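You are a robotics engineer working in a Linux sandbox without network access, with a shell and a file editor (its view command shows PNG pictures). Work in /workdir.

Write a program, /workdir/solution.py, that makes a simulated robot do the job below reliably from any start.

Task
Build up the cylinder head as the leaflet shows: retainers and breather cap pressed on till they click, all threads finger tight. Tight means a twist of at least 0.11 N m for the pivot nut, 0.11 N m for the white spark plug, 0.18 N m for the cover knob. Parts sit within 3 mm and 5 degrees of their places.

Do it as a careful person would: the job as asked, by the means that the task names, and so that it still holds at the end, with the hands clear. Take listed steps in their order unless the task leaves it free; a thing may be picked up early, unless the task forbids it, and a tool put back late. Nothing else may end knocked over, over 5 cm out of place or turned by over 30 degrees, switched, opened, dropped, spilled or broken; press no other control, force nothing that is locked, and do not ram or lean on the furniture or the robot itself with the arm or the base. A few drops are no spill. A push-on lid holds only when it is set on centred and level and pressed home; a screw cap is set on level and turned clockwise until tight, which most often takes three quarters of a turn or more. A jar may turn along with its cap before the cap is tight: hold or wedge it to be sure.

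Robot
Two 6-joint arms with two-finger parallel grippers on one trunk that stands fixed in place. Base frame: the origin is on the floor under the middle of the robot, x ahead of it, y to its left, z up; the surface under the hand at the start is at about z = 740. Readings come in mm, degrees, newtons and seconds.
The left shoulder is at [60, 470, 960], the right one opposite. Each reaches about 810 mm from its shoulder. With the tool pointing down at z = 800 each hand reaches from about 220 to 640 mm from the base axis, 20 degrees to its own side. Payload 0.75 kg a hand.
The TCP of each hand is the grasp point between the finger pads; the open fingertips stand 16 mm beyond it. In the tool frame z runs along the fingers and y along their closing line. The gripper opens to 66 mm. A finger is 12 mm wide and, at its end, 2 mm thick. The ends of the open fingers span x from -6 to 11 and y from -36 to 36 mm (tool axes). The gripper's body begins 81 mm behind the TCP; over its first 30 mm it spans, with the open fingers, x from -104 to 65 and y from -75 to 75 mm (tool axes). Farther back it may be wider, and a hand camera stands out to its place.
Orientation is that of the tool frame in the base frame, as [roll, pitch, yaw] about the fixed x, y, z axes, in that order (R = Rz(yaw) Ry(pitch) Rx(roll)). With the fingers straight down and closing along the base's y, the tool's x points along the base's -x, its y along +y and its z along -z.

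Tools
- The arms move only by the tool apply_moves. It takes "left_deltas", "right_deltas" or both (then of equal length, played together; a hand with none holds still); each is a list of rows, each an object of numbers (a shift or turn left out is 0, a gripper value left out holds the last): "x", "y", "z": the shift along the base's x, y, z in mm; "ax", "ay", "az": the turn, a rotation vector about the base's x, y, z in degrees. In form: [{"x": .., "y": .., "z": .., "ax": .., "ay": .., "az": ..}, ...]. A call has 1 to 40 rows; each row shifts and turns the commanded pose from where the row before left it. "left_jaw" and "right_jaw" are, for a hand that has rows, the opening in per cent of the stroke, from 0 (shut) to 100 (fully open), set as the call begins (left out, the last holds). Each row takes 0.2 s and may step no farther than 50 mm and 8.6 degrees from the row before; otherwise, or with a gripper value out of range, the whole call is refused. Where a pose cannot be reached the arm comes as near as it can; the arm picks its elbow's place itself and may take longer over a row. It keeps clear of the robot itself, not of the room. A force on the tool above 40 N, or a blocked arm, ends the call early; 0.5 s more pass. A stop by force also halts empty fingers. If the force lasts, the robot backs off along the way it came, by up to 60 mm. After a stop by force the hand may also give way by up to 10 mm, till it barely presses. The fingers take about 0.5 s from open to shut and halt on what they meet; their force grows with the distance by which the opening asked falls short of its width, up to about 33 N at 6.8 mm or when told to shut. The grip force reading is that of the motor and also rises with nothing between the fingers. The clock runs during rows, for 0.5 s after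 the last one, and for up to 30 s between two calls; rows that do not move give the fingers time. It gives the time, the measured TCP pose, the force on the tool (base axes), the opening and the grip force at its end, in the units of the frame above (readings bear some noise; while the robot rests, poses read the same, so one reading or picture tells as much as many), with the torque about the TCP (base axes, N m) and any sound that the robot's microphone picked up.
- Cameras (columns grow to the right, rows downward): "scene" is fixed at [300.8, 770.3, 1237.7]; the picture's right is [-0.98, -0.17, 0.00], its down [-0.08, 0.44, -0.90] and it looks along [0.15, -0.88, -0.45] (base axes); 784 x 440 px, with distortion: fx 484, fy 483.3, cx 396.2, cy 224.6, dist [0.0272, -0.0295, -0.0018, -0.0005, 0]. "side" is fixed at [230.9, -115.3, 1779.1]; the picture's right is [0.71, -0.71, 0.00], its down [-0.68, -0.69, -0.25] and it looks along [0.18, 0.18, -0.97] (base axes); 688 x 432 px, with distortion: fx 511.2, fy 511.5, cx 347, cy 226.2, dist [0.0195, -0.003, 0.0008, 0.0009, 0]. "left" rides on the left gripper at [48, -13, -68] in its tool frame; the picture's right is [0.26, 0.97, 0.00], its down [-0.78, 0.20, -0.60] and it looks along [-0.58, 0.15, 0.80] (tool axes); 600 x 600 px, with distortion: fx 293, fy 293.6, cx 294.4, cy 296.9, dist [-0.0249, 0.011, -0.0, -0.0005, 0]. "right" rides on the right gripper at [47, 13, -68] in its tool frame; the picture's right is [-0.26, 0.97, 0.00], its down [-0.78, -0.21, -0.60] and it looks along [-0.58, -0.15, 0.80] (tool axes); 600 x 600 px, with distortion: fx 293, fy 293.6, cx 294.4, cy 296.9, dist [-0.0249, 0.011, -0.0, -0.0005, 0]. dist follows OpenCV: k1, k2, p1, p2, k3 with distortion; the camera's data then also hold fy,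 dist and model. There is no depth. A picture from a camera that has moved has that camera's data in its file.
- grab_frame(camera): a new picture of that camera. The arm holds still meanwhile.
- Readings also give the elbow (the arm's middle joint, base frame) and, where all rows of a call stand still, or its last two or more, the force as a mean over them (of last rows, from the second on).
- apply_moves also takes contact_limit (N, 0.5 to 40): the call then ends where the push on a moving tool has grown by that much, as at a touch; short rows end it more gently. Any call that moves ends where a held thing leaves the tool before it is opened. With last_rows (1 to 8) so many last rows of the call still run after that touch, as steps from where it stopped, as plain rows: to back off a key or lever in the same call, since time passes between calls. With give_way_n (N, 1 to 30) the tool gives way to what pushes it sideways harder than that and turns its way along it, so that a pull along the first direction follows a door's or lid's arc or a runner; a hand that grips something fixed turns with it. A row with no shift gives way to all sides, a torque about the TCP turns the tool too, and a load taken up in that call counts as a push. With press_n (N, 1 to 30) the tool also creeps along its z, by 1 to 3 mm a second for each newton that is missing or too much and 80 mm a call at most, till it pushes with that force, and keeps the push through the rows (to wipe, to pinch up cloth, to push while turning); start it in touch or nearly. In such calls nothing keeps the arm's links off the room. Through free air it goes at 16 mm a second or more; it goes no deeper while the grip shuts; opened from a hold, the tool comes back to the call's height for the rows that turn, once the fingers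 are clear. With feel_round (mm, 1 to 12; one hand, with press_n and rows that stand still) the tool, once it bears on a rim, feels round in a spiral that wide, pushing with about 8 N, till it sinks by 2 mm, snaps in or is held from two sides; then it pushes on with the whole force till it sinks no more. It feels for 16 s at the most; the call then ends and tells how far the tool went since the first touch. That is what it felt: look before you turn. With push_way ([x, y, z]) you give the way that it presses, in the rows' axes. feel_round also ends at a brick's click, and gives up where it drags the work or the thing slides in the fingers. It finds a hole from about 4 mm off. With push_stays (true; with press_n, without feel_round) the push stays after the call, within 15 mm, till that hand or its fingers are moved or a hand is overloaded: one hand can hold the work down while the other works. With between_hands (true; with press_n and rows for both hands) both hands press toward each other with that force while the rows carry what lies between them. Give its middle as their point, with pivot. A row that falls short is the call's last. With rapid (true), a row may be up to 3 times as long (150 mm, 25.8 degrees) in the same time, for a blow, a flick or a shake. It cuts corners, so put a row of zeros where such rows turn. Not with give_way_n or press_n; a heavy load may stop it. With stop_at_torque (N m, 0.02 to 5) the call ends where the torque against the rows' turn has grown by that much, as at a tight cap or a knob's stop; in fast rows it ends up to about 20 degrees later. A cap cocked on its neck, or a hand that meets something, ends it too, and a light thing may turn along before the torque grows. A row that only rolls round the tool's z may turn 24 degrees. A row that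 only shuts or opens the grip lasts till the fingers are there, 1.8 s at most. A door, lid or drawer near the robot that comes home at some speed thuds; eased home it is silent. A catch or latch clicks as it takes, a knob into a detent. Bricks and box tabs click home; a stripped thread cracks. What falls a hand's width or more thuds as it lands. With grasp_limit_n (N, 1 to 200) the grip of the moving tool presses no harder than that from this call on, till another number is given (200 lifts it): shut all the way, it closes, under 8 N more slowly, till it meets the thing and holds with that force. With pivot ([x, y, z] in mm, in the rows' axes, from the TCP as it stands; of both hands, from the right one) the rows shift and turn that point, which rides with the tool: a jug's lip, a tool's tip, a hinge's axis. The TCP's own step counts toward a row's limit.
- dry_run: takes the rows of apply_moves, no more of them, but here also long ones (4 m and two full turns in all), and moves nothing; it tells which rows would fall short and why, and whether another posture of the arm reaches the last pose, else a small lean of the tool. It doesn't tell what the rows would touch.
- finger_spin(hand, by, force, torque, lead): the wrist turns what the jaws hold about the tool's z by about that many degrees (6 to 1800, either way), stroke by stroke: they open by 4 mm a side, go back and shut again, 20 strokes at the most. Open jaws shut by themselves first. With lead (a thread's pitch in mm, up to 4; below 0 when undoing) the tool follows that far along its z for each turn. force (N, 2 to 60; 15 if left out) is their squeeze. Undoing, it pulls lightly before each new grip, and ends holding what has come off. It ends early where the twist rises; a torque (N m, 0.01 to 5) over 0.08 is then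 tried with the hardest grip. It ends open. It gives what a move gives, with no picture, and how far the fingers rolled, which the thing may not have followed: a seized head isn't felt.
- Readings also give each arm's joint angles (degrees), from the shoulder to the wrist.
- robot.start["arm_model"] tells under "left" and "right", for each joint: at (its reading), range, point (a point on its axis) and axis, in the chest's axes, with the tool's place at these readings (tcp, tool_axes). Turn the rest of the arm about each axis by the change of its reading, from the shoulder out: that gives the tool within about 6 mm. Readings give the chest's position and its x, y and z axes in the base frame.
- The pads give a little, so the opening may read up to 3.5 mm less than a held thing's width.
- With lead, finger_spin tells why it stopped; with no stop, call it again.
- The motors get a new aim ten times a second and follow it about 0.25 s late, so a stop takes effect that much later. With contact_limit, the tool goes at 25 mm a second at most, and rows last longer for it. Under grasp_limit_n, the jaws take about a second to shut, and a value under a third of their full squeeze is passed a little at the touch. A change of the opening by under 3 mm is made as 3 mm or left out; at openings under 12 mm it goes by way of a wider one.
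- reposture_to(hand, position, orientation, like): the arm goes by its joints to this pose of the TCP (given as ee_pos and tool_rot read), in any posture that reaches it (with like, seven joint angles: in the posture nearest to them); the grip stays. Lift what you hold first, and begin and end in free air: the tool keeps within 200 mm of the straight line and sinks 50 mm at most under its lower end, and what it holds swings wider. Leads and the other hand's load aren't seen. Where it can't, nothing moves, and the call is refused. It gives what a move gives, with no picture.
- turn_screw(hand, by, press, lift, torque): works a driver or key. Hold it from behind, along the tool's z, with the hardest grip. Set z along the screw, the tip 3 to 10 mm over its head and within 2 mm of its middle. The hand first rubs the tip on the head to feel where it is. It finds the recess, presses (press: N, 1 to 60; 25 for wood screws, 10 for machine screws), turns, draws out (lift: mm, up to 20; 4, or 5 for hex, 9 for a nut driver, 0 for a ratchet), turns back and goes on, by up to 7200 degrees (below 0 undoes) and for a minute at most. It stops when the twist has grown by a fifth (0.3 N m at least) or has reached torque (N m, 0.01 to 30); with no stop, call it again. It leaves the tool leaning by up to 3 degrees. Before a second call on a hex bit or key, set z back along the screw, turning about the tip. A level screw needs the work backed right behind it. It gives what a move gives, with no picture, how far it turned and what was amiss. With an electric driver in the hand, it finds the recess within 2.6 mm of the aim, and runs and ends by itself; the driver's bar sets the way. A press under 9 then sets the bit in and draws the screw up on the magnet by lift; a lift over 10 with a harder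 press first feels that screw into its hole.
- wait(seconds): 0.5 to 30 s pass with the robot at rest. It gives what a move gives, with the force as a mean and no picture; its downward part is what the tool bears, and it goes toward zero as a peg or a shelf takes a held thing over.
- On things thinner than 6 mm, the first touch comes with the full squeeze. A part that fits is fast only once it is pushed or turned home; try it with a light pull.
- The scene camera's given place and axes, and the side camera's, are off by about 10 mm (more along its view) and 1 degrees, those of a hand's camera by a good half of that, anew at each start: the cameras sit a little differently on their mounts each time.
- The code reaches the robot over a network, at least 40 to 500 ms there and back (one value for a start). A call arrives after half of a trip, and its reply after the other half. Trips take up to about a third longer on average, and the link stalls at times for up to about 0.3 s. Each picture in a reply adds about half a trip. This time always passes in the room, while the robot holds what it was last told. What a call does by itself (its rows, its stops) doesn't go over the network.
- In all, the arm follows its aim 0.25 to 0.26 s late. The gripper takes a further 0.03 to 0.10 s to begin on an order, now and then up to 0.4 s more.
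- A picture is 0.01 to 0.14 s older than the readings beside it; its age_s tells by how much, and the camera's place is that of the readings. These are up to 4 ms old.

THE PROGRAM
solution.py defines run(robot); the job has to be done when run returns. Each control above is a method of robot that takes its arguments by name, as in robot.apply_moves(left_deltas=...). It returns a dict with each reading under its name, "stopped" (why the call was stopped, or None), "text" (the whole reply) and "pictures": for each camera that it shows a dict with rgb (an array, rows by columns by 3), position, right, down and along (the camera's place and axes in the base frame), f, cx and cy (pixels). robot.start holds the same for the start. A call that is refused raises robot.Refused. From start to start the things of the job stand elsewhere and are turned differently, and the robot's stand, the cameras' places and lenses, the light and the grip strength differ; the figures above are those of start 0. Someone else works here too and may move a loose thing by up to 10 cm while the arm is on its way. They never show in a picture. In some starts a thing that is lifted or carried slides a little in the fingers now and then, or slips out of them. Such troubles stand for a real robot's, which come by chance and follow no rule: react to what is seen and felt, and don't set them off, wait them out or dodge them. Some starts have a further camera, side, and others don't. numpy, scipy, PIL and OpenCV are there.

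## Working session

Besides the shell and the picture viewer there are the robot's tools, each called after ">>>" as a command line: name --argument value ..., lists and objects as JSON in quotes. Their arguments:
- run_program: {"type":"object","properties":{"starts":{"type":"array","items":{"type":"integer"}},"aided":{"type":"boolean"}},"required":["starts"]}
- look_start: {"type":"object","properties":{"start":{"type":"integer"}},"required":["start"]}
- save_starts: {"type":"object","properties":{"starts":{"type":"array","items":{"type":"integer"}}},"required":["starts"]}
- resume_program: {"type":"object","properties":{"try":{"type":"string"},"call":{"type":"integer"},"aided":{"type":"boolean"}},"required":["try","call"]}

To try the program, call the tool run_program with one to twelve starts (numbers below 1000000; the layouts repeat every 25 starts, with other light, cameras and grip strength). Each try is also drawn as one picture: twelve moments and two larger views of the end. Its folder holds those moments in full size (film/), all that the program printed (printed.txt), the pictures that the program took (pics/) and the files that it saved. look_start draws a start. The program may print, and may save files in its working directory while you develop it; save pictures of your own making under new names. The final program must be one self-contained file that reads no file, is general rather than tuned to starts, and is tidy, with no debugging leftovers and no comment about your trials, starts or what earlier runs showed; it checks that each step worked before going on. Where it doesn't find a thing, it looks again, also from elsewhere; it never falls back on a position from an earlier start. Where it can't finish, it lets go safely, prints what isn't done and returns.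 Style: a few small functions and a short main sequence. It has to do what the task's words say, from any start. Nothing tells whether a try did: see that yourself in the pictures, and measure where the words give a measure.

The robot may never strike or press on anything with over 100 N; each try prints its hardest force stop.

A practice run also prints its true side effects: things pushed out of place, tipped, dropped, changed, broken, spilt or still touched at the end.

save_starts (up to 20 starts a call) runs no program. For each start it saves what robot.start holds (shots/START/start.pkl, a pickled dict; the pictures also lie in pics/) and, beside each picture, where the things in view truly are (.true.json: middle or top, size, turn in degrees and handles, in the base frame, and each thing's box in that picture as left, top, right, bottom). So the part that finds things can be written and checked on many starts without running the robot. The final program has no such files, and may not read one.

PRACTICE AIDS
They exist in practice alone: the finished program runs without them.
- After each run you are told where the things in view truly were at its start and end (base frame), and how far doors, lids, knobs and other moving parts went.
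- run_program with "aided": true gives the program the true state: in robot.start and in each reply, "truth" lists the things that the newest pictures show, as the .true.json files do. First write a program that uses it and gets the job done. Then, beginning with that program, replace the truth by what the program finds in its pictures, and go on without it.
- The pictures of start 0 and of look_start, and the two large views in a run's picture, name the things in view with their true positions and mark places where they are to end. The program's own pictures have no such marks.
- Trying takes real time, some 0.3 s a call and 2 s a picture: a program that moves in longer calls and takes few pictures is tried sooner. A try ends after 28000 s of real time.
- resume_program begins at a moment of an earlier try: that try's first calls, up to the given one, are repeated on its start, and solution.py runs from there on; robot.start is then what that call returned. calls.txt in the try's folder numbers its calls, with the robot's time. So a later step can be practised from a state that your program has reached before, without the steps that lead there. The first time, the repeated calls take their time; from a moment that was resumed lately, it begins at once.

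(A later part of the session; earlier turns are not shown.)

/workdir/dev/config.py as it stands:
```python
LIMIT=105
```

```bash
cd /workdir; cat tools/lv.py | head -30; python3 tools/lv.py 029_start171 95 379 | cut -c1-210 | head -150
```

```text
"""lv.py run [from to]: compact log; runs of gauge/near lines are folded"""
import sys,re
a,b=(int(sys.argv[2]),int(sys.argv[3])) if len(sys.argv)>3 else (25,10**9)
buf=[]
def flush():
    if buf:
        l=buf[-1];e=re.search(r'err (\[.*?\])',l);t=re.search(r'tilt (\d+)$',l);p=re.search(r'(miss )?\[.*?\]',l)
        print(f"{buf[0].split()[0]}-{l.split()[0]} {l.split()[1]} x{len(buf)}{' SLID'*sum('SLID' in x for x in buf)} {l.split()[2]} {p.group(0)} err {e.group(1) if e else ''} tt {t.group(1) if t else ''}");buf.clear()
for l in open(f'/workdir/runs/{sys.argv[1]}/log.txt'):
    l=l.rstrip();w=l.split()
    if not w or not w[0].isdigit(): print(l[:200]);continue
    if not a<=int(w[0])<=b: continue
    if w[1] in('gauge','near'):
        if buf and buf[-1].split()[1]!=w[1]: flush()
        buf.append(l)
    else: flush();print(re.sub(r'\s+',' ',l)[:170])
flush()
95 inspect 1.00 True [ -3.5 -19.9 97.5] tilt 1.1 yaw 0 |true [ -4. -20. 107.] err [0.3 0.1 1. ] yaw -110 tilt 0
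95 == retainer#2 placed=False t=163 real=450 cpu=59
95 plan retainer left cost 47 lean 27 w 20 gap 32.374906415512314 final True tilt 26
98 confirm [115.1 135.3 0.4] tilt 2.6 yaw -163 0.59 |true [115. 135. 4.] err [ 0.3 0.3 -0.3] yaw 89 tilt 0
98 plan retainer left cost 58 lean 27 w 20 gap 32.90736275143935 final True tilt 26
100 confirm [115. 135.2 0.4] tilt 2.5 yaw -163 0.59 |true [115. 135. 4.] err [ 0.2 0.3 -0.3] yaw 89 tilt 0
102-110 near x5 0.99 miss [-0.8  0.7 -1.8] err [ 0.   0.2 -0.3] tt 0
111 !! SETBACK retainer the fingers did not close on the spring retainer F [-12.4, 17.9, 11.2] T [-0.98, -0.42, -0.63] gap 0.0
114 == retainer#2 placed=False t=197 real=558 cpu=68
114 plan retainer left cost 45 lean 18 w 20 gap 32.30602070297135 final False tilt 17
117 !! SETBACK retainer the spring retainer does not lie as was thought F [10.0, -11.3, -2.9] T [0.06, 0.0, 0.14] gap 65.9
119 == retainer#2 placed=False t=209 real=601 cpu=74
126 search
126 retainer [127.4 158.6 -1.5] tilt 64.0 yaw 174 0.46
126 == retainer#2 placed=False t=233 real=656 cpu=84
126 plan retainer left cost 54 lean -72 w 20 gap 32.22936141291243 final False tilt 16
129 confirm [126.9 158.5 -1.5] tilt 64.0 yaw 174 0.46 |true [130. 158. 0.] err [-0.1 0.2 -0. ] yaw 122 tilt 64
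131-133 near x2 0.94 miss [ 0.4 -0.6 -0.9] err [-0.4  0.4 -0. ] tt 64
136-136 gauge x1 0.98/1 [126.4 158.7  33.9] err [-0.6  0.3 -0.8] tt 65
136 == retainer#2 placed=False t=263 real=713 cpu=91
138-142 gauge x3 0.86/1 [-110.1  211.8   11.4] err [-0.2  1.2  0.5] tt 89
142 lower -1 0 1.22
145 aside [-109.9 211.6 10.2] tilt 90.0 yaw 1 0.46 |true [-110. 214. 11.] err [ 0. 0.9 -0.8] yaw -91 tilt 89
145 == retainer#2 placed=False t=280 real=757 cpu=96
145 plan retainer right cost 24 lean -54 w 20 gap 32.14060941788852 final True tilt 36
148 confirm [-109.5 210. 10.1] tilt 87.0 yaw -89 0.51 |true [-109. 213. 10.] err [-0.5 0.3 0.2] yaw -90 tilt 90
150-154 near x3 0.87 miss [0.4 0.5 0.6] err [-0.6  0.2  0.2] tt 90
157-157 gauge x1 0.99/1 [-109.1  216.3   47.1] err [-1.1 -0.  -0.1] tt 90
157 == retainer#2 placed=False t=301 real=804 cpu=101
158 watch left [ 73.7 152.2 85.4]
161-173 gauge x5 0.89/2 [ -4.4  20.  124.4] err [-0.4  1.   0.7] tt 179
173 lower 4.2 0 4.73
176-176 gauge x1 0.86/2 [ -4.2  19.9 120.6] err [-0.2  0.9 -0.1] tt 179
176 lower 0 0.0 0.9
180 inspect 0.91 True [ -4.1 19.8 118.6] tilt 1.2 yaw 165 |true [ -4. 19. 122.] err [-0.1 0.8 -0. ] yaw 21 tilt 180
180 == retainer#2 placed=True t=330 real=895 cpu=110
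187 press [ -6.3 21.6 131.9] roll -91.7 F [0.2, 1.8, 16.3] T [-0.08, -0.05, 0.04] gap 13.0 12
188 press [ -6.3 21.6 131.9] roll -91.7 F [0.9, 2.7, 20.2] T [-0.17, -0.15, 0.07] gap 13.0 17
189 press [ -6.3 21.5 131.9] roll -91.6 F [1.1, 3.2, 25.8] T [-0.07, -0.11, -0.04] gap 13.0 22
190 press [ -6.4 21.3 131.5] roll -91.6 F [0.9, 3.4, 28.9] T [-0.11, -0.21, -0.03] gap 13.0 27
191 press [ -6.4 21.3 131.5] roll -91.6 F [0.2, 2.3, 30.6] T [0.08, -0.36, -0.01] gap 13.0 31
193 !! SETBACK retainer the spring retainer does not click F [-0.2, -0.2, -5.0] T [0.13, -0.06, 0.06] gap 13.0
194 == retainer#2 placed=True t=354 real=956 cpu=112
202 press [ -6.6 21.4 131.6] roll -91.8 F [4.7, 5.5, 17.0] T [-0.07, -0.01, -0.03] gap 13.0 12
203 press [ -6.7 21.2 131.6] roll -91.7 F [-2.0, 0.6, 17.6] T [0.11, -0.27, -0.05] gap 13.0 17
204 press [ -6.7 21.2 131.5] roll -91.7 F [4.8, 8.0, 24.7] T [-0.1, -0.11, -0.06] gap 13.0 22
205 press [ -6.5 21. 131.3] roll -91.8 F [5.3, 8.8, 31.5] T [-0.07, -0.15, -0.01] gap 13.0 27
206 press [ -6.6 21. 131.4] roll -91.8 F [0.1, 2.2, 31.8] T [-0.07, -0.3, 0.01] gap 13.0 31
208 !! SETBACK retainer the spring retainer does not click F [0.2, -0.3, -4.9] T [0.12, -0.03, 0.06] gap 13.0
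210 == retainer#2 placed=True t=370 real=1025 cpu=114
216 press [ -6.6 22.2 131.7] roll -91.2 F [2.8, 4.7, 15.9] T [-0.02, -0.05, -0.05] gap 13.0 12
217 press [ -6.6 22.1 131.7] roll -91.3 F [2.4, 5.1, 19.8] T [-0.05, -0.08, -0.06] gap 13.0 17
218 press [ -6.4 22.3 131.6] roll -91.1 F [5.2, 8.0, 26.7] T [-0.09, -0.14, 0.07] gap 13.0 22
219 press [ -6.4 22.3 131.6] roll -91.3 F [4.8, 6.6, 31.8] T [-0.11, -0.19, -0.03] gap 13.0 27
220 press [ -6.4 22.3 131.4] roll -91.2 F [3.5, 7.9, 33.4] T [-0.08, -0.23, 0.12] gap 13.0 31
222 !! SETBACK retainer the spring retainer does not click F [0.4, -1.6, -4.5] T [0.09, -0.07, 0.07] gap 13.0
224 == retainer#2 placed=True t=384 real=1080 cpu=115
230 press [ -5.5 22.8 131.4] roll -91.4 F [-0.2, 2.2, 15.9] T [0.06, -0.1, -0.13] gap 13.0 12
231 press [ -5.6 22.8 131.4] roll -91.4 F [4.8, 6.8, 21.7] T [-0.11, -0.02, -0.06] gap 13.0 17
232 press [ -5.6 22.8 131.4] roll -91.7 F [-3.1, 2.1, 24.8] T [0.07, -0.22, -0.14] gap 13.0 22
233 press [ -5.8 22.6 131.5] roll -91.7 F [-2.9, 0.3, 28.2] T [0.01, -0.2, 0.03] gap 13.0 27
234 press [ -5.8 22.5 131.5] roll -91.5 F [-5.6, -2.3, 31.8] T [0.07, -0.3, 0.02] gap 13.0 31
236 !! SETBACK retainer the spring retainer does not click F [-0.6, -0.1, -4.0] T [0.13, -0.07, 0.07] gap 13.0
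238 == retainer#2 placed=True t=398 real=1130 cpu=117
248 press [ -3.1 23.1 131.1] roll -29.6 F [-1.1, 1.0, 14.1] T [0.07, -0.11, -0.09] gap 13.0 12
249 press [ -3.1 23.1 131. ] roll -29.8 F [0.0, -0.4, 19.8] T [-0.04, -0.1, -0.06] gap 13.0 17
250 press [ -3.2 23. 131.1] roll -29.7 F [-1.0, -0.3, 20.9] T [0.18, -0.17, 0.04] gap 13.0 22
251 press [ -3.2 23. 131. ] roll -29.7 F [-1.8, 0.3, 26.9] T [-0.14, -0.09, -0.03] gap 13.0 27
252 press [ -3.4 23.1 131. ] roll -29.7 F [6.0, 8.1, 34.0] T [-0.21, -0.03, 0.0] gap 13.0 31
254 !! SETBACK retainer the spring retainer does not click F [-0.8, 0.1, -5.0] T [0.08, -0.03, 0.02] gap 13.0
256 == retainer#2 placed=True t=416 real=1187 cpu=119
266 press [ -0.6 21.3 131.5] roll 36.7 F [0.7, 0.1, 14.8] T [-0.02, -0.09, -0.01] gap 13.0 12
267 press [ -0.6 21.2 131.5] roll 36.7 F [2.0, -1.1, 18.4] T [-0.03, -0.2, 0.07] gap 13.0 17
268 press [ -0.7 21.2 131.4] roll 36.7 F [-0.1, -2.0, 22.8] T [-0.04, -0.25, 0.15] gap 13.0 22
269 press [ -0.7 21.1 131.4] roll 36.8 F [1.8, -1.4, 25.3] T [-0.01, -0.3, 0.07] gap 13.0 27
270 press [ -0.7 21.1 131.4] roll 36.9 F [4.2, 0.6, 32.2] T [-0.16, -0.16, 0.17] gap 13.0 31
272 !! SETBACK retainer the spring retainer does not click F [0.0, 0.3, -5.9] T [0.11, -0.06, -0.06] gap 13.0
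274 == retainer#2 placed=True t=435 real=1246 cpu=121
280 press [ -4.6 17.9 132.1] roll 129.0 F [4.4, 3.6, 17.8] T [-0.12, -0.16, 0.01] gap 13.0 12
281 press [ -4.6 17.8 132.1] roll 129.0 F [5.3, 1.5, 23.0] T [-0.16, -0.13, 0.01] gap 13.0 17
282 press [ -4.4 17.8 131.9] roll 129.0 F [5.1, 0.5, 29.6] T [-0.2, -0.19, 0.07] gap 13.0 22
283 press [ -4.4 17.9 131.9] roll 129.3 F [5.8, 1.7, 33.6] T [-0.18, -0.16, 0.08] gap 13.0 27
285 !! SETBACK retainer stopped in row 2 (right hand): the force on the tool passed its limit at 41 N (the readings are from after the F [1.6, 1.5, 1.4] T [0.12, -0.01, 0
286 == retainer#2 placed=True t=450 real=1295 cpu=123
293 press [ -0.1 20. 131.5] roll 53.1 F [3.6, 3.1, 16.1] T [-0.18, 0.0, 0.05] gap 13.0 12
294 press [ -0.2 19.9 131.5] roll 53.2 F [5.6, 1.4, 17.2] T [-0.07, -0.02, 0.07] gap 13.0 17
295 press [ -0.1 19.8 131.4] roll 53.2 F [2.7, 0.4, 24.7] T [-0.07, -0.13, 0.06] gap 13.0 22
296 press [ -0.1 19.7 131.4] roll 53.2 F [6.1, 3.7, 30.2] T [-0.21, 0.02, 0.05] gap 13.0 27
297 press [ -0. 19.7 131.3] roll 53.1 F [9.4, 6.3, 35.0] T [-0.33, 0.03, 0.07] gap 13.0 31
299 !! SETBACK retainer the spring retainer does not click F [0.4, -0.2, -4.5] T [0.04, -0.12, -0.04] gap 13.0
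301 == retainer#2 placed=True t=468 real=1342 cpu=125
307 press [ -1.9 23.1 131.6] roll -29.1 F [-0.7, -0.8, 14.0] T [0.05, -0.03, 0.1] gap 13.0 12
308 press [ -1.9 23. 131.5] roll -29.2 F [3.6, 3.9, 20.1] T [-0.25, 0.0, -0.01] gap 13.0 17
309 press [ -1.9 22.9 131.5] roll -29.3 F [0.1, 0.4, 22.7] T [-0.22, 0.13, -0.03] gap 13.0 22
310 press [ -2. 22.8 131.4] roll -29.3 F [-0.2, -1.5, 27.5] T [-0.09, -0.16, 0.01] gap 13.0 27
311 press [ -2. 22.8 131.4] roll -29.3 F [0.3, 1.5, 29.8] T [-0.04, -0.12, 0.04] gap 13.0 31
313 !! SETBACK retainer the spring retainer does not click F [-0.3, -0.6, -4.3] T [0.08, -0.01, 0.03] gap 13.0
315 == retainer#2 placed=True t=484 real=1399 cpu=127
321 press [ -5.7 22.3 131.5] roll -91.3 F [-5.4, -3.8, 14.1] T [0.07, -0.25, 0.01] gap 13.0 12
322 press [ -5.7 22.3 131.4] roll -91.3 F [1.8, 2.9, 20.1] T [-0.14, -0.21, 0.09] gap 13.0 17
323 press [ -5.7 22.3 131.3] roll -91.3 F [1.0, 4.6, 23.4] T [-0.03, -0.16, -0.01] gap 13.0 22
324 press [ -5.8 22.3 131.2] roll -91.3 F [-0.5, 1.4, 27.1] T [-0.1, -0.19, 0.02] gap 13.0 27
325 press [ -5.7 22.3 131.2] roll -91.3 F [0.8, 3.0, 32.5] T [-0.12, -0.21, 0.12] gap 13.0 31
327 !! SETBACK retainer the spring retainer does not click F [0.0, -0.3, -4.3] T [0.13, -0.07, 0.07] gap 13.0
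329 == retainer#2 placed=True t=500 real=1448 cpu=129
342 press [ -3.5 19. 131.7] roll -22.6 F [4.5, -6.5, 13.5] T [0.01, -0.19, -0.08] gap 12.6 12
343 press [ -3.5 19.1 131.7] roll -22.9 F [9.6, -14.1, 18.6] T [0.18, -0.11, 0.0] gap 12.6 17
344 press [ -3.5 19.3 131.7] roll -22.9 F [2.7, -2.2, 20.6] T [-0.32, -0.39, -0.08] gap 12.6 22
345 press [ -3.6 19.5 131.7] roll -22.9 F [4.4, -3.6, 23.6] T [-0.34, -0.46, -0.06] gap 12.2 27
346 press [ -4. 20.5 131.7] roll -22.7 F [2.4, 1.2, 25.7] T [-0.46, -0.52, -0.15] gap 12.2 31
348 !! SETBACK retainer the spring retainer does not click F [0.0, -3.6, -3.4] T [-0.04, 0.01, 0.16] gap 12.6
350 == retainer#2 placed=True t=529 real=1541 cpu=132
357 press [ -1.2 19.5 131.6] roll 36.9 F [0.8, 0.1, 14.5] T [-0.1, -0.09, 0.13] gap 13.0 12
358 press [ -1.3 19.4 131.5] roll 37.0 F [5.3, 2.6, 19.5] T [-0.13, -0.07, 0.13] gap 13.0 17
359 press [ -1.3 19.3 131.5] roll 36.9 F [2.8, -0.1, 22.9] T [-0.05, -0.17, 0.16] gap 13.0 22
360 press [ -1.2 19.3 131.4] roll 36.8 F [4.2, 0.6, 26.9] T [-0.01, -0.34, 0.0] gap 13.0 27
361 press [ -1.3 19.2 131.3] roll 36.9 F [10.0, 6.3, 37.2] T [-0.34, 0.01, 0.16] gap 13.0 31
363 !! SETBACK retainer the spring retainer does not click F [-1.1, 0.0, -5.5] T [0.01, -0.11, -0.09] gap 13.0
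365 == retainer#2 placed=True t=551 real=1608 cpu=134
371 press [ -0.8 18.3 131.8] roll 68.6 F [5.6, 3.7, 17.4] T [-0.17, 0.04, 0.12] gap 13.0 12
372 press [ -0.7 18.2 131.6] roll 68.5 F [2.1, -1.5, 21.2] T [-0.14, 0.0, 0.07] gap 13.0 17
373 press [ -0.8 18.2 131.6] roll 68.7 F [4.5, 1.0, 25.9] T [-0.17, -0.04, 0.08] gap 13.0 22
374 press [ -0.7 18. 131.6] roll 68.4 F [2.2, -0.7, 29.1] T [-0.09, -0.16, -0.01] gap 13.0 27
375 press [ -0.8 18.1 131.5] roll 68.5 F [5.0, 1.7, 35.5] T [-0.26, -0.01, 0.15] gap 13.0 31
377 !! SETBACK retainer the spring retainer does not click F [-1.0, -1.1, -5.5] T [0.09, 0.01, -0.09] gap 13.0
379 == retainer#3 placed=False t=566 real=1653 cpu=136
379 plan retainer left cost 27 lean 36 w 20 gap 32.3829002166649 final True tilt 36
```

```bash
cd /workdir; awk '$1>=126 && $1<=180' runs/029_start171/log.txt | cut -c1-200; cat dev/harness.py
```

```text
126 search
126     retainer [127.4 158.6  -1.5] tilt 64.0 yaw 174 0.46
126 == retainer#2 placed=False t=233 real=656 cpu=84
126  plan retainer left cost 54 lean -72 w 20 gap 32.22936141291243 final False tilt 16
129  confirm [126.9 158.5  -1.5] tilt 64.0 yaw 174 0.46 |true [130. 158.   0.] err [-0.1  0.2 -0. ] yaw 122 tilt 64
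131   near 0.94 miss [ 2.7 -1.1  2. ] |true [130. 158.   0.] err [-0.4  0.5 -0. ] yaw 122 tilt 64
133   near 0.94 miss [ 0.4 -0.6 -0.9] |true [130. 158.   0.] err [-0.4  0.4 -0. ] yaw 122 tilt 64
136   gauge 0.98/1  [126.4 158.7  33.9] tilt 66.6 yaw 140 dhold [-0.  0.  0.] [0. 0. 0.] gap 19.1 |true [130. 158.  36.] err [-0.6  0.3 -0.8] yaw 122 tilt 65
136 == retainer#2 placed=False t=263 real=713 cpu=91
138   gauge 0.87/1  [-111.5  213.4   57.5] tilt 89.5 yaw -2 dhold [ 0.3  0.1 -0. ] [-0.   0.8 -0. ] gap 19.1 |true [-111.  215.   57.] err [-0.5  1.7  0.5] yaw -92 tilt 89
140   gauge 0.86/1  [-111.1  212.4   18.6] tilt 89.1 yaw -3 dhold [ 0.2  0.1 -0.1] [-0.   1.4 -0. ] gap 19.1 |true [-111.  214.   18.] err [-0.1  1.8  0.6] yaw -91 tilt 89
142   gauge 0.86/1  [-110.1  211.8   11.4] tilt 89.1 yaw -3 dhold [ 0.2  0.1 -0.1] [ 0.2  1.4 -0. ] gap 19.1 |true [-110.  214.   11.] err [-0.2  1.2  0.5] yaw -91 tilt 89
142   lower -1 0 1.22
145  aside [-109.9  211.6   10.2] tilt 90.0 yaw 1 0.46 |true [-110.  214.   11.] err [ 0.   0.9 -0.8] yaw -91 tilt 89
145 == retainer#2 placed=False t=280 real=757 cpu=96
145  plan retainer right cost 24 lean -54 w 20 gap 32.14060941788852 final True tilt 36
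148  confirm [-109.5  210.    10.1] tilt 87.0 yaw -89 0.51 |true [-109.  213.   10.] err [-0.5  0.3  0.2] yaw -90 tilt 90
150   near 0.88 miss [-0.4  0.9  0.1] |true [-109.  213.   10.] err [-0.5  0.4  0.2] yaw -90 tilt 90
152   near 0.86 miss [-0.7 -0.2 -2.3] |true [-109.  213.   10.] err [-0.6  0.2  0.2] yaw -90 tilt 90
154   near 0.87 miss [0.4 0.5 0.6] |true [-109.  213.   10.] err [-0.6  0.2  0.2] yaw -90 tilt 90
157   gauge 0.99/1  [-109.1  216.3   47.1] tilt 92.1 yaw -98 dhold [ 0. -0.  0.] [0. 0. 0.] gap 19.8 |true [-108.  213.   47.] err [-1.1 -0.  -0.1] yaw -90 tilt 90
157 == retainer#2 placed=False t=301 real=804 cpu=101
158   watch left [ 73.7 152.2  85.4]
161   gauge 0.93/2  [ -5.   17.  142.9] tilt 1.1 yaw 165 dhold [0. 0. 0.] [0. 0. 0.] gap 19.8 |true [ -4.  17. 146.] err [-0.9 -0.   0.2] yaw 21 tilt 178
164   gauge 0.94/2  [ -5.1  19.4 130.7] tilt 1.5 yaw 164 dhold [-0. -0.  0.] [0. 0. 0.] gap 19.8 |true [ -5.  19. 133.] err [-0.   0.3  1. ] yaw 20 tilt 179
167   gauge 0.90/2  [ -5.4  19.2 130.1] tilt 1.3 yaw 165 dhold [ 0. -0.  0.] [0. 0. 0.] gap 19.8 |true [ -5.  19. 133.] err [-0.3  0.2  0.5] yaw 21 tilt 178
170   gauge 0.92/2  [ -4.6  19.4 131. ] tilt 0.9 yaw 165 dhold [ 0. -0.  0.] [0. 0. 0.] gap 19.8 |true [ -4.  19. 134.] err [-0.6  0.4  0.4] yaw 21 tilt 179
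173   gauge 0.89/2  [ -4.4  20.  124.4] tilt 0.8 yaw 165 dhold [ 0. -0. -0.] [0. 0. 0.] gap 19.8 |true [ -4.  19. 127.] err [-0.4  1.   0.7] yaw 21 tilt 179
173   lower 4.2 0 4.73
176   gauge 0.86/2  [ -4.2  19.9 120.6] tilt 1.0 yaw 165 dhold [0. 0. 0.] [0. 0. 0.] gap 19.8 |true [ -4.  19. 124.] err [-0.2  0.9 -0.1] yaw 21 tilt 179
176   lower 0 0.0 0.9
180  inspect 0.91 True [ -4.1  19.8 118.6] tilt 1.2 yaw 165 |true [ -4.  19. 122.] err [-0.1  0.8 -0. ] yaw 21 tilt 180
180 == retainer#2 placed=True t=330 real=895 cpu=110
"""Dev wrapper: runs job.py with logging, state saving and resuming. Config in dev/config.py."""
import sys,pickle,time,os,traceback,io; sys.path[:0]=['/workdir/src','/workdir/dev']
import job
from job import *
from rec import Rec
np.set_printoptions(suppress=True,linewidth=250,precision=1)
NAMES={'valve spring':SPRING,'spring retainer':RETAINER,'push rod':ROD,'rocker arm':ROCKER,'pivot nut':NUT,'white spark plug':PLUG,'cork gasket':GASKET,'rocker cover':COVER,'cover knob':KNOB,'breather cap':CAP}
KINDS={k.name:k for k in NAMES.values()}
class W: first=0;log=None;robot=None;H=None;team=None;t0=time.time();pics={}
def ncalls(): return W.first+sum(e['name']!='note' for e in W.robot.log)
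def simtime():
    for e in W.robot.log[::-1]:
        if e['name']!='note' and 'time_s' in e['reply']: return e['reply']['time_s']
    return 0
def say(*a):
    if W.log is None: W.log=open('log.txt','w')
    print(ncalls(),*a,file=W.log,flush=True)
def things(t): return t['things'] if isinstance(t,dict) else (t or [])
def truth():
    for e in W.robot.log[::-1]:
        if e['name']=='grab_frame': return things(e['reply'].get('truth'))
    return things(W.robot.start.get('truth'))
def head():
    for t in truth():
        if 'head' in t['name'] and 'cyl' in t['name']: W.H=np.r_[t['centre'][:2],750];W.yaw=t['yaw']+90
def work(c): return turn(-getattr(W,'yaw',0)*Z)@(np.array(c)-W.H)
def told(kind,frame):
    if W.H is None or frame is None: return ''
    at=apply(frame,kind.middle);c=[t for t in truth() if NAMES.get(t['name']) is kind]
    if not c: return '|unseen'
    t=min(c,key=lambda t:norm(work(t['centre'])-at));return f"|true {work(t['centre'])} err {at-work(t['centre'])} yaw {(t['yaw']+270)%360-180:.0f} tilt {t['tilt']}"
def show(p): return 'None' if p is None else f"{p[:3,3]} tilt {angle(p[:3,2],Z):.1f} yaw {bearing(p[:,0]):.0f}"
def state(arm):
    r,s=arm.reply,arm.side
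    return f"F {r[s+'_force']} T {r[s+'_wrist_torque']} gap {arm.gap} {(r['stopped'] or '')[:90]} {(r.get('heard') or '')[:40]}"
def lean_of(g): return round(np.degrees(np.arctan2(-g.tool[2,0],-g.tool[2,2])))
def short(part): return part.kind.name.split()[-1]
class P(pickle.Pickler):
    def persistent_id(s,o):
        if isinstance(o,Kind): return ('kind',o.name)
        if o is W.robot: return ('robot',)
        if isinstance(o,Shape): return ('fix',)
        if isinstance(o,np.ndarray) and o.size>100000: return ('none',)
class U(pickle.Unpickler):
    def persistent_load(s,p): return KINDS[p[1]] if p[0]=='kind' else W.robot if p[0]=='robot' else fixtures() if p[0]=='fix' else None
def save(team):
    with open(f'state_{ncalls()}.pkl','wb') as f: P(f).dump((ncalls(),W.H,team))
class Late(BaseException): pass
def hook(tag,*a):
    if tag=='step' and time.time()-W.t0>W.limit: save(a[0]);raise Late
    try: head();hook_(tag,*a)
    except Exception: say('hook error',tag,traceback.format_exc())
def hook_(tag,*a):
    if tag=='lead': pass
    elif tag=='watch': say('  watch',a[0].side,None if a[1] is None else (a[1]@a[0].mount-a[2])[:3,3])
    elif tag in('rocker','straight'): say('  '+tag,f'yaw {a[1]:.1f} {a[2]:.2f}',told(ROCKER,a[0].pose))
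    elif tag=='look':
        arm,p,part=a
        W.robot.note(pose=p.pose,seat=arm.cal.seat(),tool=arm.tool,gap=arm.gap,share=p.share,hold=arm.hold if arm.held else None,held=arm.held and arm.held.kind.name,side=arm.side,
                     parts=[(q.kind.name,q.pose) for q in arm.scene.parts if q.pose is not None and q is not arm.held],call=ncalls(),q=arm.q)
        if p.share<.66: say('  weak look',arm.side,p.share)
    elif tag=='step':
        team,part=a;save(team);W.robot.save();say(f'== {short(part)}#{team.scene.parts.index(part)} placed={part.placed} t={simtime():.0f} real={time.time()-W.t0:.0f} cpu={time.process_time():.0f}')
    elif tag in('survey','search'):
        say(tag)
        for q in a[0].scene.parts if tag=='survey' else a[1:]:
            if not q.perched: say('   ',short(q),show(q.pose),f"{getattr(q,'score',0):.2f}")
    elif tag=='plan':
        part,plan=a;say(' plan',short(part),plan.arm.side,f'cost {plan.cost:.0f} lean {lean_of(plan.grasp)} w {plan.grasp.width} gap {plan.grasp.gap} final {plan.ends.final} tilt {angle((plan.start@plan.grasp.tool)[:3,2],-Z):.0f}')
    elif tag in('confirm','aside'): part=a[0];say(' '+tag,show(part.pose),f"{getattr(part,'score',0):.2f}",told(part.kind,part.pose))
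    elif tag=='near': part,share,miss=a;say('  near',f'{share:.2f} miss {miss}',told(part.kind,part.pose))
    elif tag=='gauge':
        arm,share,slid,npic=a;d=inv(arm.grasp)@arm.hold
        W.robot.note(hold=arm.hold,call=ncalls())
        say('  gauge',f'{share:.2f}/{npic}','SLID' if slid else '',show(arm.load),f'dhold {d[:3,3]} {turn_vector(d)} gap {arm.gap}',told(arm.held.kind,arm.load))
    elif tag=='inspect': part,share=a;say(' inspect',f'{share:.2f}',part.placed,show(part.pose),told(part.kind,part.pose))
    elif tag=='setback': say('!! SETBACK',short(a[1]),str(a[2])[:110],state(a[0].active),'' if isinstance(a[2],Setback) else traceback.format_exc())
    elif tag=='stroke': arm,part,tools=a;say(' stroke',arm.side,15*(len(tools)-1),f'lean {angle(tools[0][:3,2],-Z):.0f}',arm.joints(part.pose@tools[0]),arm.joints(part.pose@tools[-1]))
    elif tag=='tight': say(' tight',show(a[2]),f'{a[3]:.2f}',a[1].done,told(a[1].kind,a[2]))
    else: say('  '+tag,*[f'{apply(x.tool,PAD)} roll {x.q[5]:.1f} '+state(x) if isinstance(x,Arm) else told(x.kind,x.pose) if isinstance(x,Part) else round(x,2) if isinstance(x,float) else x for x in a])
HOOK[0]=hook;job.print=lambda *a:None
def run(robot):
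    C=dict(globals());exec(open('/workdir/dev/config.py').read(),C)
    W.robot=robot=Rec(robot);W.limit=60*C.get('LIMIT',70)
    try:
        if C.get('RESUME'):
            W.first,W.H,team=U(open('/workdir/runs/%s/state_%d.pkl'%C['RESUME'],'rb')).load();robot.note(first=W.first)
            r=robot.wait(seconds=.5)
            for a in team.arms: a.read(r)
        else:
            head();team=Team(robot);team.set_out();survey(team)
        W.team=team
        if 'script' in C: return C['script'](team)
        parts=team.scene.parts
        for n,p in enumerate(parts):
            if C.get('ONLY') and n not in C['ONLY']: p.done=True
        if not C.get('RESUME'):
            with suppress(Setback): make_room(team,[p for p in parts if not p.done])
        build(team)
        save(team);team.stand_clear()
        left=[short(p) for p in parts if not p.done];say(f'END t={simtime():.0f} real={time.time()-W.t0:.0f} not done:',left);print('not done',left)
    except Late: say('LATE');print('late')
    except Exception: say(traceback.format_exc());print(traceback.format_exc()[-600:])
    finally: robot.save()
```

```bash
cd /workdir; cat src/parts.py
```

```text
from kin import *

# ---------------------------------------------------------------- the parts
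# A part's frame has its origin in the middle of its underside.

UPRIGHT, FLIPPED, LYING, ON_EDGE = (turn(degrees * X) for degrees in (0, 180, 90, -90))
Grip = namedtuple("Grip", "frame width fee")


@dataclass(eq=False)
class Kind:
    name: str
    pieces: list            # corners and colour of each convex piece
    rims: list
    rests: list             # the ways it may come to lie
    grips: list
    clear: float            # heights over its place: clear of all on the head,
    ledge: float            # caught, being off centre,
    loose: float = 0        # and resting loosely
    drop: float = 3.3       # how far from that rest it may seem, and yet be in
    lean: float = 54        # of the hand, at the most, when it goes in
    topple: float = 0       # tilt from which it falls back to rest
    turns: int = 24         # how often in a full turn it looks the same
    twins: tuple = ()       # axes of the half turns after which it looks nearly the same
    reversible: bool = False
    coiled: bool = False    # only its outline tells its pose
    weight: float = 0       # height of its centre of mass over its middle
    click: tuple = None     # height of its top and the fingers' gap, for pressing it on
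    thread: tuple = None    # pitch, and height and width of where the fingers turn it

    def __post_init__(self):
        solids, self.tints = [corners for corners, _ in self.pieces], np.array([tint for _, tint in self.pieces])
        low, high = np.vstack(solids).min(0), np.vstack(solids).max(0)
        self.middle, self.size, self.breadth = (low + high) / 2, norm(high - low), min(high - low)
        self.shape = Shape(solids, self.rims, step=1 + (self.size > 120))
        self.shape.rows[:, 12] *= not self.coiled
        self.sketch = Shape(solids, self.rims, step=min(self.size, 2.5 * self.breadth + 15) / 12)
        corners = self.shape.corners[ConvexHull(self.shape.corners).vertices]
        self.hull = np.vstack([self.sketch.skin[:, :3], corners[::1 + (self.turns > 6)]])
        self.long, self.slender = X if self.turns < 3 else Z, self.turns > 2 and self.size > 60

    def alike(self, frame):
        """The poses that can't be told from this one."""
        ends = [frame, frame @ about(self.middle, 180 * X)][:1 + self.reversible]
        return np.array([end @ pose(rotation=turn(360 * k / self.turns * Z)) for end in ends for k in range(self.turns)])

    def nearest(self, frame, other):
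        """Of the poses that can't be told from this one, that which is turned most like the other."""
        frame = min(self.alike(frame), key=lambda like: norm((like - other)[:3, :3]))
        return frame @ pose(rotation=turn(turn_vector(inv(frame) @ other) * Z * (self.turns > 6)))

    def lowest(self, frame):
        return apply(frame, self.hull)[:, 2].min()


def hexagon(across, bottom, top):
    return post(across / 3 ** 0.5, bottom, top, sides=6)


def lathe(*profile):
    return np.vstack([ring(radius, z) for radius, z in profile])


def bore(radius, top):
    return [ring(radius, top), ring(radius, 0)[::-1]]


def grips(middle, width, headings=(0,), roll=0, fee=0):
    """The fingers close along the y of a grip's frame."""
    return [Grip(pose(middle, turn(roll * X) @ turn(heading * Z)), width, fee) for heading in headings]


SPRING = Kind("valve spring", [(lathe((8.5, 0), (9.5, 1), (9.5, 20), (8.5, 21)), BLUE)], bore(7.5, 21), [UPRIGHT, LYING],
              grips((0, 0, 15), 19) + grips((0, 0, 10.5), 21, roll=90, fee=12), clear=35, ledge=32, drop=7, topple=24, reversible=True, coiled=True)
RETAINER = Kind("spring retainer", [(post(10.2, 0, 6.7), BLACK)], bore(4.1, 6.7), [UPRIGHT, LYING],
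                grips((0, 0, 6.3), 20), clear=13, ledge=9.7, loose=1, drop=8, topple=44, reversible=True, click=(7.5, 12.5))
ROD = Kind("push rod", [(lathe((1, 0), (2.6, 0.8), (3.5, 2.5), (3.5, 91.5), (2.6, 93.2), (1, 94)), STEEL)], [], [LYING],
           grips((0, 0, 85), 6.5), clear=61, ledge=57.5, drop=5, lean=72, reversible=True)
ROCKER = Kind("rocker arm", [(prism(np.vstack([ring(5.4, 0, (-21.8, 0)), ring(7.7, 0, (23.5, 0))]), 10), STEEL),
                             (prism(np.vstack([ring(8.5, 0), ring(5, 0, (-12, 0), 4), ring(5, 0, (12, 0), 4)]), 10), STEEL),
                             (lathe((5.5, 10), (4.1, 12.2), (1.5, 13.3)) + 24 * X, STEEL)],
              [ring(4.5, 10), ring(5.2, 0)[::-1], ring(5.6, 10, (24, 0)), ring(5.1, 0, (24, 0))[::-1]], [UPRIGHT, LYING, ON_EDGE],
              grips((2, 0, 6.5), 16.4, (0, 180)) + grips((4, 0, 5), 10, (0, 180), roll=90)
              + grips((-19, 0, 6), 11.4, (0, 180), fee=8) + grips((21, 0, 6), 15.2, (0, 180), fee=8), clear=23, ledge=19.8, topple=46, turns=1, twins=(X, Y, Z))
NUT = Kind("pivot nut", [(hexagon(13.6, 1.2, 12.6), YELLOW), (post(8.3, 0, 1.2), YELLOW)], bore(4.3, 12.6), [UPRIGHT, FLIPPED, LYING],
           grips((0, 0, 8.5), 13.5) + grips((0, 0, 7), 15.7, (30,), fee=8), clear=13, ledge=9.8, loose=8, topple=22, turns=6,
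           twins=(X,), thread=(1.25, 9.6, 13.5))
PLUG = Kind("spark plug", [(post(6.7, 1, 17.5), STEEL), (post(9.2, 17.5, 25.4), STEEL), (hexagon(20.9, 25.4, 35.3), STEEL),
                           (lathe((5.9, 35.3), (5.7, 65), (4.3, 68.5)), WHITE), (post(3.1, 68.5, 76.2), STEEL)], [], [turn(95 * X)],
            grips((0, 0, 44), 11.5, (0, 15, 30, 45)) + grips((0, 0, 60), 11, (0, 15, 30, 45), fee=6) + grips((0, 0, 10), 13.2, (0, 15, 30, 45), fee=6),
            clear=20, ledge=16.6, loose=3.6, lean=100, turns=6, weight=-10, thread=(1.25, 31, 21))
GASKET = Kind("gasket", [(piece, CORK) for piece in band(plate((98, 94), 18, 0), plate((80, 76), 9, 0), 4)], [], [UPRIGHT],
              [grip for x, y, heading in ((44.5, 0, 90), (44.5, 25, 90), (44.5, -25, 90), (40.5, 38.5, -45), (40.5, -38.5, 45), (27, 42.5, 0), (27, -42.5, 0))
               for grip in grips((x, y, 3.5), 9, (heading, heading + 180), fee=abs(y) / 5)], clear=58, ledge=5, turns=2)
COVER = Kind("rocker cover", [(prism(plate((87, 82.2), 11.7, 3), 53.5), RED), (prism(plate((98, 94), 17.6, 0), 3), RED),
                              (prism(plate((65, 35.5), 8.5, 53.5, (6.5, 0)), 65), RED)],
             [ring(3.2, 65), ring(4.6, 65, (28, 0))], [UPRIGHT], grips((0, 0, 60.5), 35, (0, 180)), clear=54, ledge=2.5, turns=1, twins=(Z,))
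KNOB = Kind("cover knob", [(post(13.3, 65, 76), BLACK), (post(6, 59.5, 65), STEEL), (post(2.6, 0, 59.5), STEEL)], [], [turn(82 * X)],
            grips((0, 0, 69.5), 26) + grips((0, 0, 48), 5.2, fee=6), clear=60, ledge=57, loose=6, lean=100, weight=12, thread=(1.0, 70, 26))
CAP = Kind("breather cap", [(lathe((8.8, 9.3), (8.8, 21.3), (6.6, 24)), YELLOW), (lathe((3.3, 0), (4.2, 1.5), (4.2, 9.3)), STEEL)], [],
           [LYING], grips((0, 0, 16), 17.5) + grips((0, 0, 12), 24, roll=90, fee=12), clear=12, ledge=9.3, loose=0.8, drop=7.8, lean=100, weight=4, click=(24, 0))


@dataclass(eq=False)
class Part:
    kind: Kind
    goal: np.ndarray
    pose: np.ndarray = None     # None while it isn't known
    last_seen: np.ndarray = None
    holder: np.ndarray = None   # its pose in the holder, if it comes in one
    perched: bool = False       # in a holder or on the head, not lying on the ground
    sure: bool = False          # more than one view has told how it lies
    placed: bool = False
    snug: bool = False          # the torque stopped its last turn
    done: bool = False
    fixture: bool = False
    awkward: bool = False       # it lay out of easy reach
    detours: int = 0            # how often it was set aside

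    def solids(self):
        return [] if self.pose is None or self.fixture else moved(self.kind.shape.solids, self.pose)

    def bodies(self):
        return [] if self.pose is None or self.fixture else [apply(self.pose, corners) for corners in self.kind.shape.bodies]

    def middle(self):
        return apply(self.pose, self.kind.middle)

    def seat(self):
        return lifted(self.goal, self.kind.loose)

    def click_in(self):
        self.pose, self.perched, self.placed, self.done = self.goal, True, True, True

    def lose(self):
        self.last_seen = self.last_seen if self.pose is None else self.middle()
        self.pose, self.perched, self.sure, self.placed, self.snug = None, False, False, False, False


def parts_list():
    """In the leaflet's order."""
    pairs = [(SPRING, -4, 96), (RETAINER, -4, 118.5), (ROD, 42, 38), (ROCKER, 18, 128.5), (NUT, 18, 138.6)]
    singles = [(PLUG, -54.2, 81.4), (GASKET, 18, 98), (COVER, 18, 102), (KNOB, 18, 110), (CAP, 46, 157.7)]
    parts = [Part(kind, pose((x, y, z))) for kind, x, z in pairs for y in SIDES]
    for part, y in zip((part for part in parts if part.kind is ROD), (150, 200)):
        part.pose = part.holder = pose((80.3, y, 0))
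        part.perched = True
    return parts + [Part(kind, pose((x, 0, z))) for kind, x, z in singles]
```

```bash
cd /workdir; awk '$1>=100 && $1<=112' runs/029_start171/log.txt | cut -c1-200; python3 tools/lv.py 029_start154 1112 1260 | cut -c1-190
```

```text
100  confirm [115.  135.2   0.4] tilt 2.5 yaw -163 0.59 |true [115. 135.   4.] err [ 0.2  0.3 -0.3] yaw 89 tilt 0
102   near 0.89 miss [2.5 0.  2.2] |true [115. 135.   4.] err [ 0.2  0.3 -0.3] yaw 89 tilt 0
104   near 0.96 miss [-0.8 -0.2 -1.8] |true [115. 135.   4.] err [ 0.   0.3 -0.3] yaw 89 tilt 0
106   near 0.93 miss [-0.7  0.2 -1.7] |true [115. 135.   4.] err [-0.   0.4 -0.3] yaw 89 tilt 0
108   near 0.95 miss [-1.1  0.6 -2. ] |true [115. 135.   4.] err [ 0.1  0.3 -0.3] yaw 89 tilt 0
110   near 0.99 miss [-0.8  0.7 -1.8] |true [115. 135.   4.] err [ 0.   0.2 -0.3] yaw 89 tilt 0
111 !! SETBACK retainer the fingers did not close on the spring retainer F [-12.4, 17.9, 11.2] T [-0.98, -0.42, -0.63] gap 0.0   
1112 tight [ 18.3 -2. 108.3] tilt 0.3 yaw -30 0.87 True |true [ 18. 0.3 148. ] err [ 0.4 -2.4 -1.7] yaw -131 tilt 0
1112 == cap#14 placed=False t=1988 real=4694 cpu=463
1112 plan cap right cost 59 lean -72 w 24.0 gap 36.0 final False tilt 4
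1114 confirm [ -8.1 -143.9 8.2] tilt 87.7 yaw -147 0.59 |true [ 2.4 -135.2 10. ] err [-0.4 -2.3 -1.3] yaw 29 tilt 90
1116-1118 near x2 0.95 miss [-0.8 -0.  -0.8] err [-1.1 -2.4 -1.3] tt 90
1121-1121 gauge x1 0.93/1 [  -9.2 -144.8   46.3] err [-1.6 -3.1 -0.2] tt 86
1121 == cap#14 placed=False t=2008 real=4725 cpu=470
1123-1127 gauge x3 0.85/1 [-139.8   13.5    9.6] err [-0.9  1.1  0.4] tt 90
1127 lower -1 0 0.51
1130 aside [-138.9 13.5 8.8] tilt 90.0 yaw -61 0.59 |true [-139. 24.4 9. ] err [-0.1 1.2 -0.2] yaw 89 tilt 90
1130 == cap#14 placed=False t=2020 real=4749 cpu=473
1130 plan cap right cost 27 lean 45 w 17.5 gap 29.547523086789976 final True tilt 45
1132 confirm [-140.7 11.8 8.3] tilt 87.0 yaw -89 0.56 |true [-141. 24.2 10. ] err [ 0.1 -0.5 -1.1] yaw -93 tilt 90
1134-1136 near x2 0.96 miss [-0.2 -0.2 -0.1] err [ 0.2 -0.9 -1.1] tt 90
1139-1139 gauge x1 0.94/1 [-139.8   11.    46.6] err [-0.1 -1.3 -1.4] tt 90
1139 == cap#14 placed=False t=2035 real=4770 cpu=476
1140 watch left [-66.2 199.4 111.5]
1143-1158 gauge x6 0.98/2 [ 44.9  -1.5 162.7] err [-0.8 -2.7 -0.3] tt 1
1158 lower 4.0 0 4.74
1161-1161 gauge x1 0.98/2 [ 45.8  -1.3 161. ] err [ 0.  -2.5 -1. ] tt 1
1161 lower 0 0.0 3.04
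1164-1164 gauge x1 0.99/2 [ 45.9  -1.4 160.7] err [-0.9 -2.7 -1.3] tt 1
1164 lower 0 0.0 2.74
1169 inspect 0.93 True [ 47. -2.1 159.2] tilt 3.1 yaw 0 |true [ 45.1 0.1 171. ] err [ 1.2 -2.1 0.2] yaw -98 tilt 0
1169 == cap#14 placed=True t=2064 real=4842 cpu=483
1176 press [ 50.5 -2.1 187.6] roll 35.9 F [-2.6, -2.8, 15.3] T [-0.03, -0.06, 0.12] gap 0.0 12
1177 press [ 50.6 -2.1 187.5] roll 36.0 F [-1.1, -2.6, 20.2] T [0.03, -0.02, 0.08] gap 0.0 17
1178 press [ 50.7 -2.1 187.4] roll 35.7 F [10.2, 6.0, 28.1] T [-0.2, 0.2, -0.1] gap 0.0 22
1179 press [ 50.4 -2.4 187.2] roll 35.9 F [2.5, -0.9, 29.8] T [0.06, 0.01, 0.07] gap 0.0 27
1180 press [ 50.5 -2.4 187.2] roll 35.8 F [-2.0, -4.4, 31.6] T [-0.01, -0.04, 0.15] gap 0.0 31
1182 !! SETBACK cap the breather cap does not click F [-10.0, -6.7, -3.0] T [0.04, -0.07, -0.06] gap 0.0
1185 == cap#14 placed=True t=2089 real=4883 cpu=484
1191 press [ 49.5 -1.8 187.6] roll 35.3 F [8.0, 5.1, 17.0] T [-0.14, 0.14, 0.02] gap 0.0 12
1192 press [ 49.5 -1.7 187.4] roll 35.2 F [0.0, -2.4, 16.9] T [-0.02, -0.03, 0.06] gap 0.0 17
1193 press [ 49.5 -1.7 187.3] roll 35.4 F [4.8, 1.7, 22.5] T [-0.07, 0.09, 0.09] gap 0.0 22
1194 press [ 49.5 -1.6 187.2] roll 35.4 F [-1.8, -1.8, 25.6] T [0.02, -0.1, 0.07] gap 0.0 27
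1195 press [ 49.5 -1.6 187.1] roll 35.4 F [-3.2, -3.8, 28.4] T [0.08, -0.09, -0.03] gap 0.0 31
1197 !! SETBACK cap the breather cap does not click F [-3.9, -1.6, -4.1] T [0.02, -0.11, -0.11] gap 0.0
1199 == cap#14 placed=True t=2104 real=4916 cpu=486
1207 press [ 48.7 -2.8 187.9] roll 35.3 F [1.7, 0.7, 13.3] T [-0.04, -0.03, 0.01] gap 0.0 12
1208 press [ 48.7 -2.7 187.9] roll 35.3 F [8.2, 4.3, 18.8] T [-0.05, 0.19, 0.02] gap 0.0 17
1209 press [ 48.6 -2.8 187.8] roll 35.3 F [3.9, -0.2, 20.7] T [0.13, -0.06, -0.01] gap 0.0 22
1210 press [ 48.5 -2.8 187.7] roll 35.3 F [-1.3, -3.8, 24.5] T [-0.09, 0.09, 0.0] gap 0.0 27
1211 press [ 48.7 -2.7 187.5] roll 35.3 F [13.3, 7.7, 32.4] T [-0.13, 0.26, 0.02] gap 0.0 31
1213 !! SETBACK cap the breather cap does not click F [0.7, 0.6, -4.1] T [0.01, -0.08, -0.1] gap 0.0
1216 == cap#14 placed=True t=2121 real=4954 cpu=487
1224 press [ 50.2 -2.3 187.8] roll 35.1 F [7.4, 4.7, 15.6] T [-0.12, 0.13, 0.04] gap 0.0 12
1225 press [ 50.2 -2.3 187.6] roll 35.0 F [-3.1, -4.0, 16.2] T [0.01, -0.11, -0.04] gap 0.0 17
1226 press [ 50. -2.2 187.3] roll 35.0 F [5.7, 1.5, 22.9] T [-0.08, 0.0, 0.07] gap 0.0 22
1227 press [ 50. -2.4 187.2] roll 35.0 F [0.3, -0.3, 25.0] T [0.14, -0.04, 0.07] gap 0.0 27
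1228 press [ 50.1 -2.2 187.2] roll 35.1 F [7.7, 3.6, 32.4] T [-0.19, 0.26, 0.12] gap 0.0 31
1230 !! SETBACK cap the breather cap does not click F [0.3, 1.0, -4.5] T [0.04, -0.09, -0.08] gap 0.0
1232 == cap#14 placed=True t=2137 real=4991 cpu=488
1240 press [ 49.5 -1.6 187.7] roll 35.5 F [3.0, 0.9, 14.7] T [-0.12, 0.11, -0.01] gap 0.0 12
1241 press [ 49.4 -1.5 187.5] roll 35.4 F [1.6, -1.4, 16.5] T [0.02, -0.13, 0.05] gap 0.0 17
1242 press [ 49.5 -1.5 187.4] roll 35.8 F [9.0, 5.3, 25.2] T [-0.09, 0.21, 0.1] gap 0.0 22
1243 press [ 49.4 -1.7 187.3] roll 35.6 F [-2.7, -3.4, 23.7] T [0.05, -0.1, -0.11] gap 0.0 27
1244 press [ 49.4 -1.5 187.2] roll 35.5 F [5.7, 1.1, 31.2] T [-0.14, 0.27, 0.03] gap 0.0 31
1246 !! SETBACK cap the breather cap does not click F [-0.4, 1.1, -3.6] T [0.0, -0.13, -0.07] gap 0.0
1248 == cap#14 placed=True t=2154 real=5028 cpu=489
1256 press [ 43.5 -0.3 187.4] roll -90.1 F [0.3, 1.7, 13.0] T [-0.03, 0.07, 0.07] gap 0.0 12
1257 press [ 43.4 -0.4 187.3] roll -90.3 F [-0.7, 1.0, 19.1] T [-0.06, -0.02, -0.06] gap 0.0 17
1258 press [ 43.4 -0.4 187.1] roll -90.3 F [-7.4, -1.0, 19.8] T [0.12, -0.15, 0.08] gap 0.0 22
1259 press [ 43.5 -0.3 187. ] roll -90.3 F [9.4, 8.2, 32.1] T [-0.14, 0.11, 0.03] gap 0.0 27
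1260 press [ 43.3 -0.5 186.9] roll -90.2 F [0.2, 2.9, 30.2] T [0.02, -0.21, -0.01] gap 0.0 31
```

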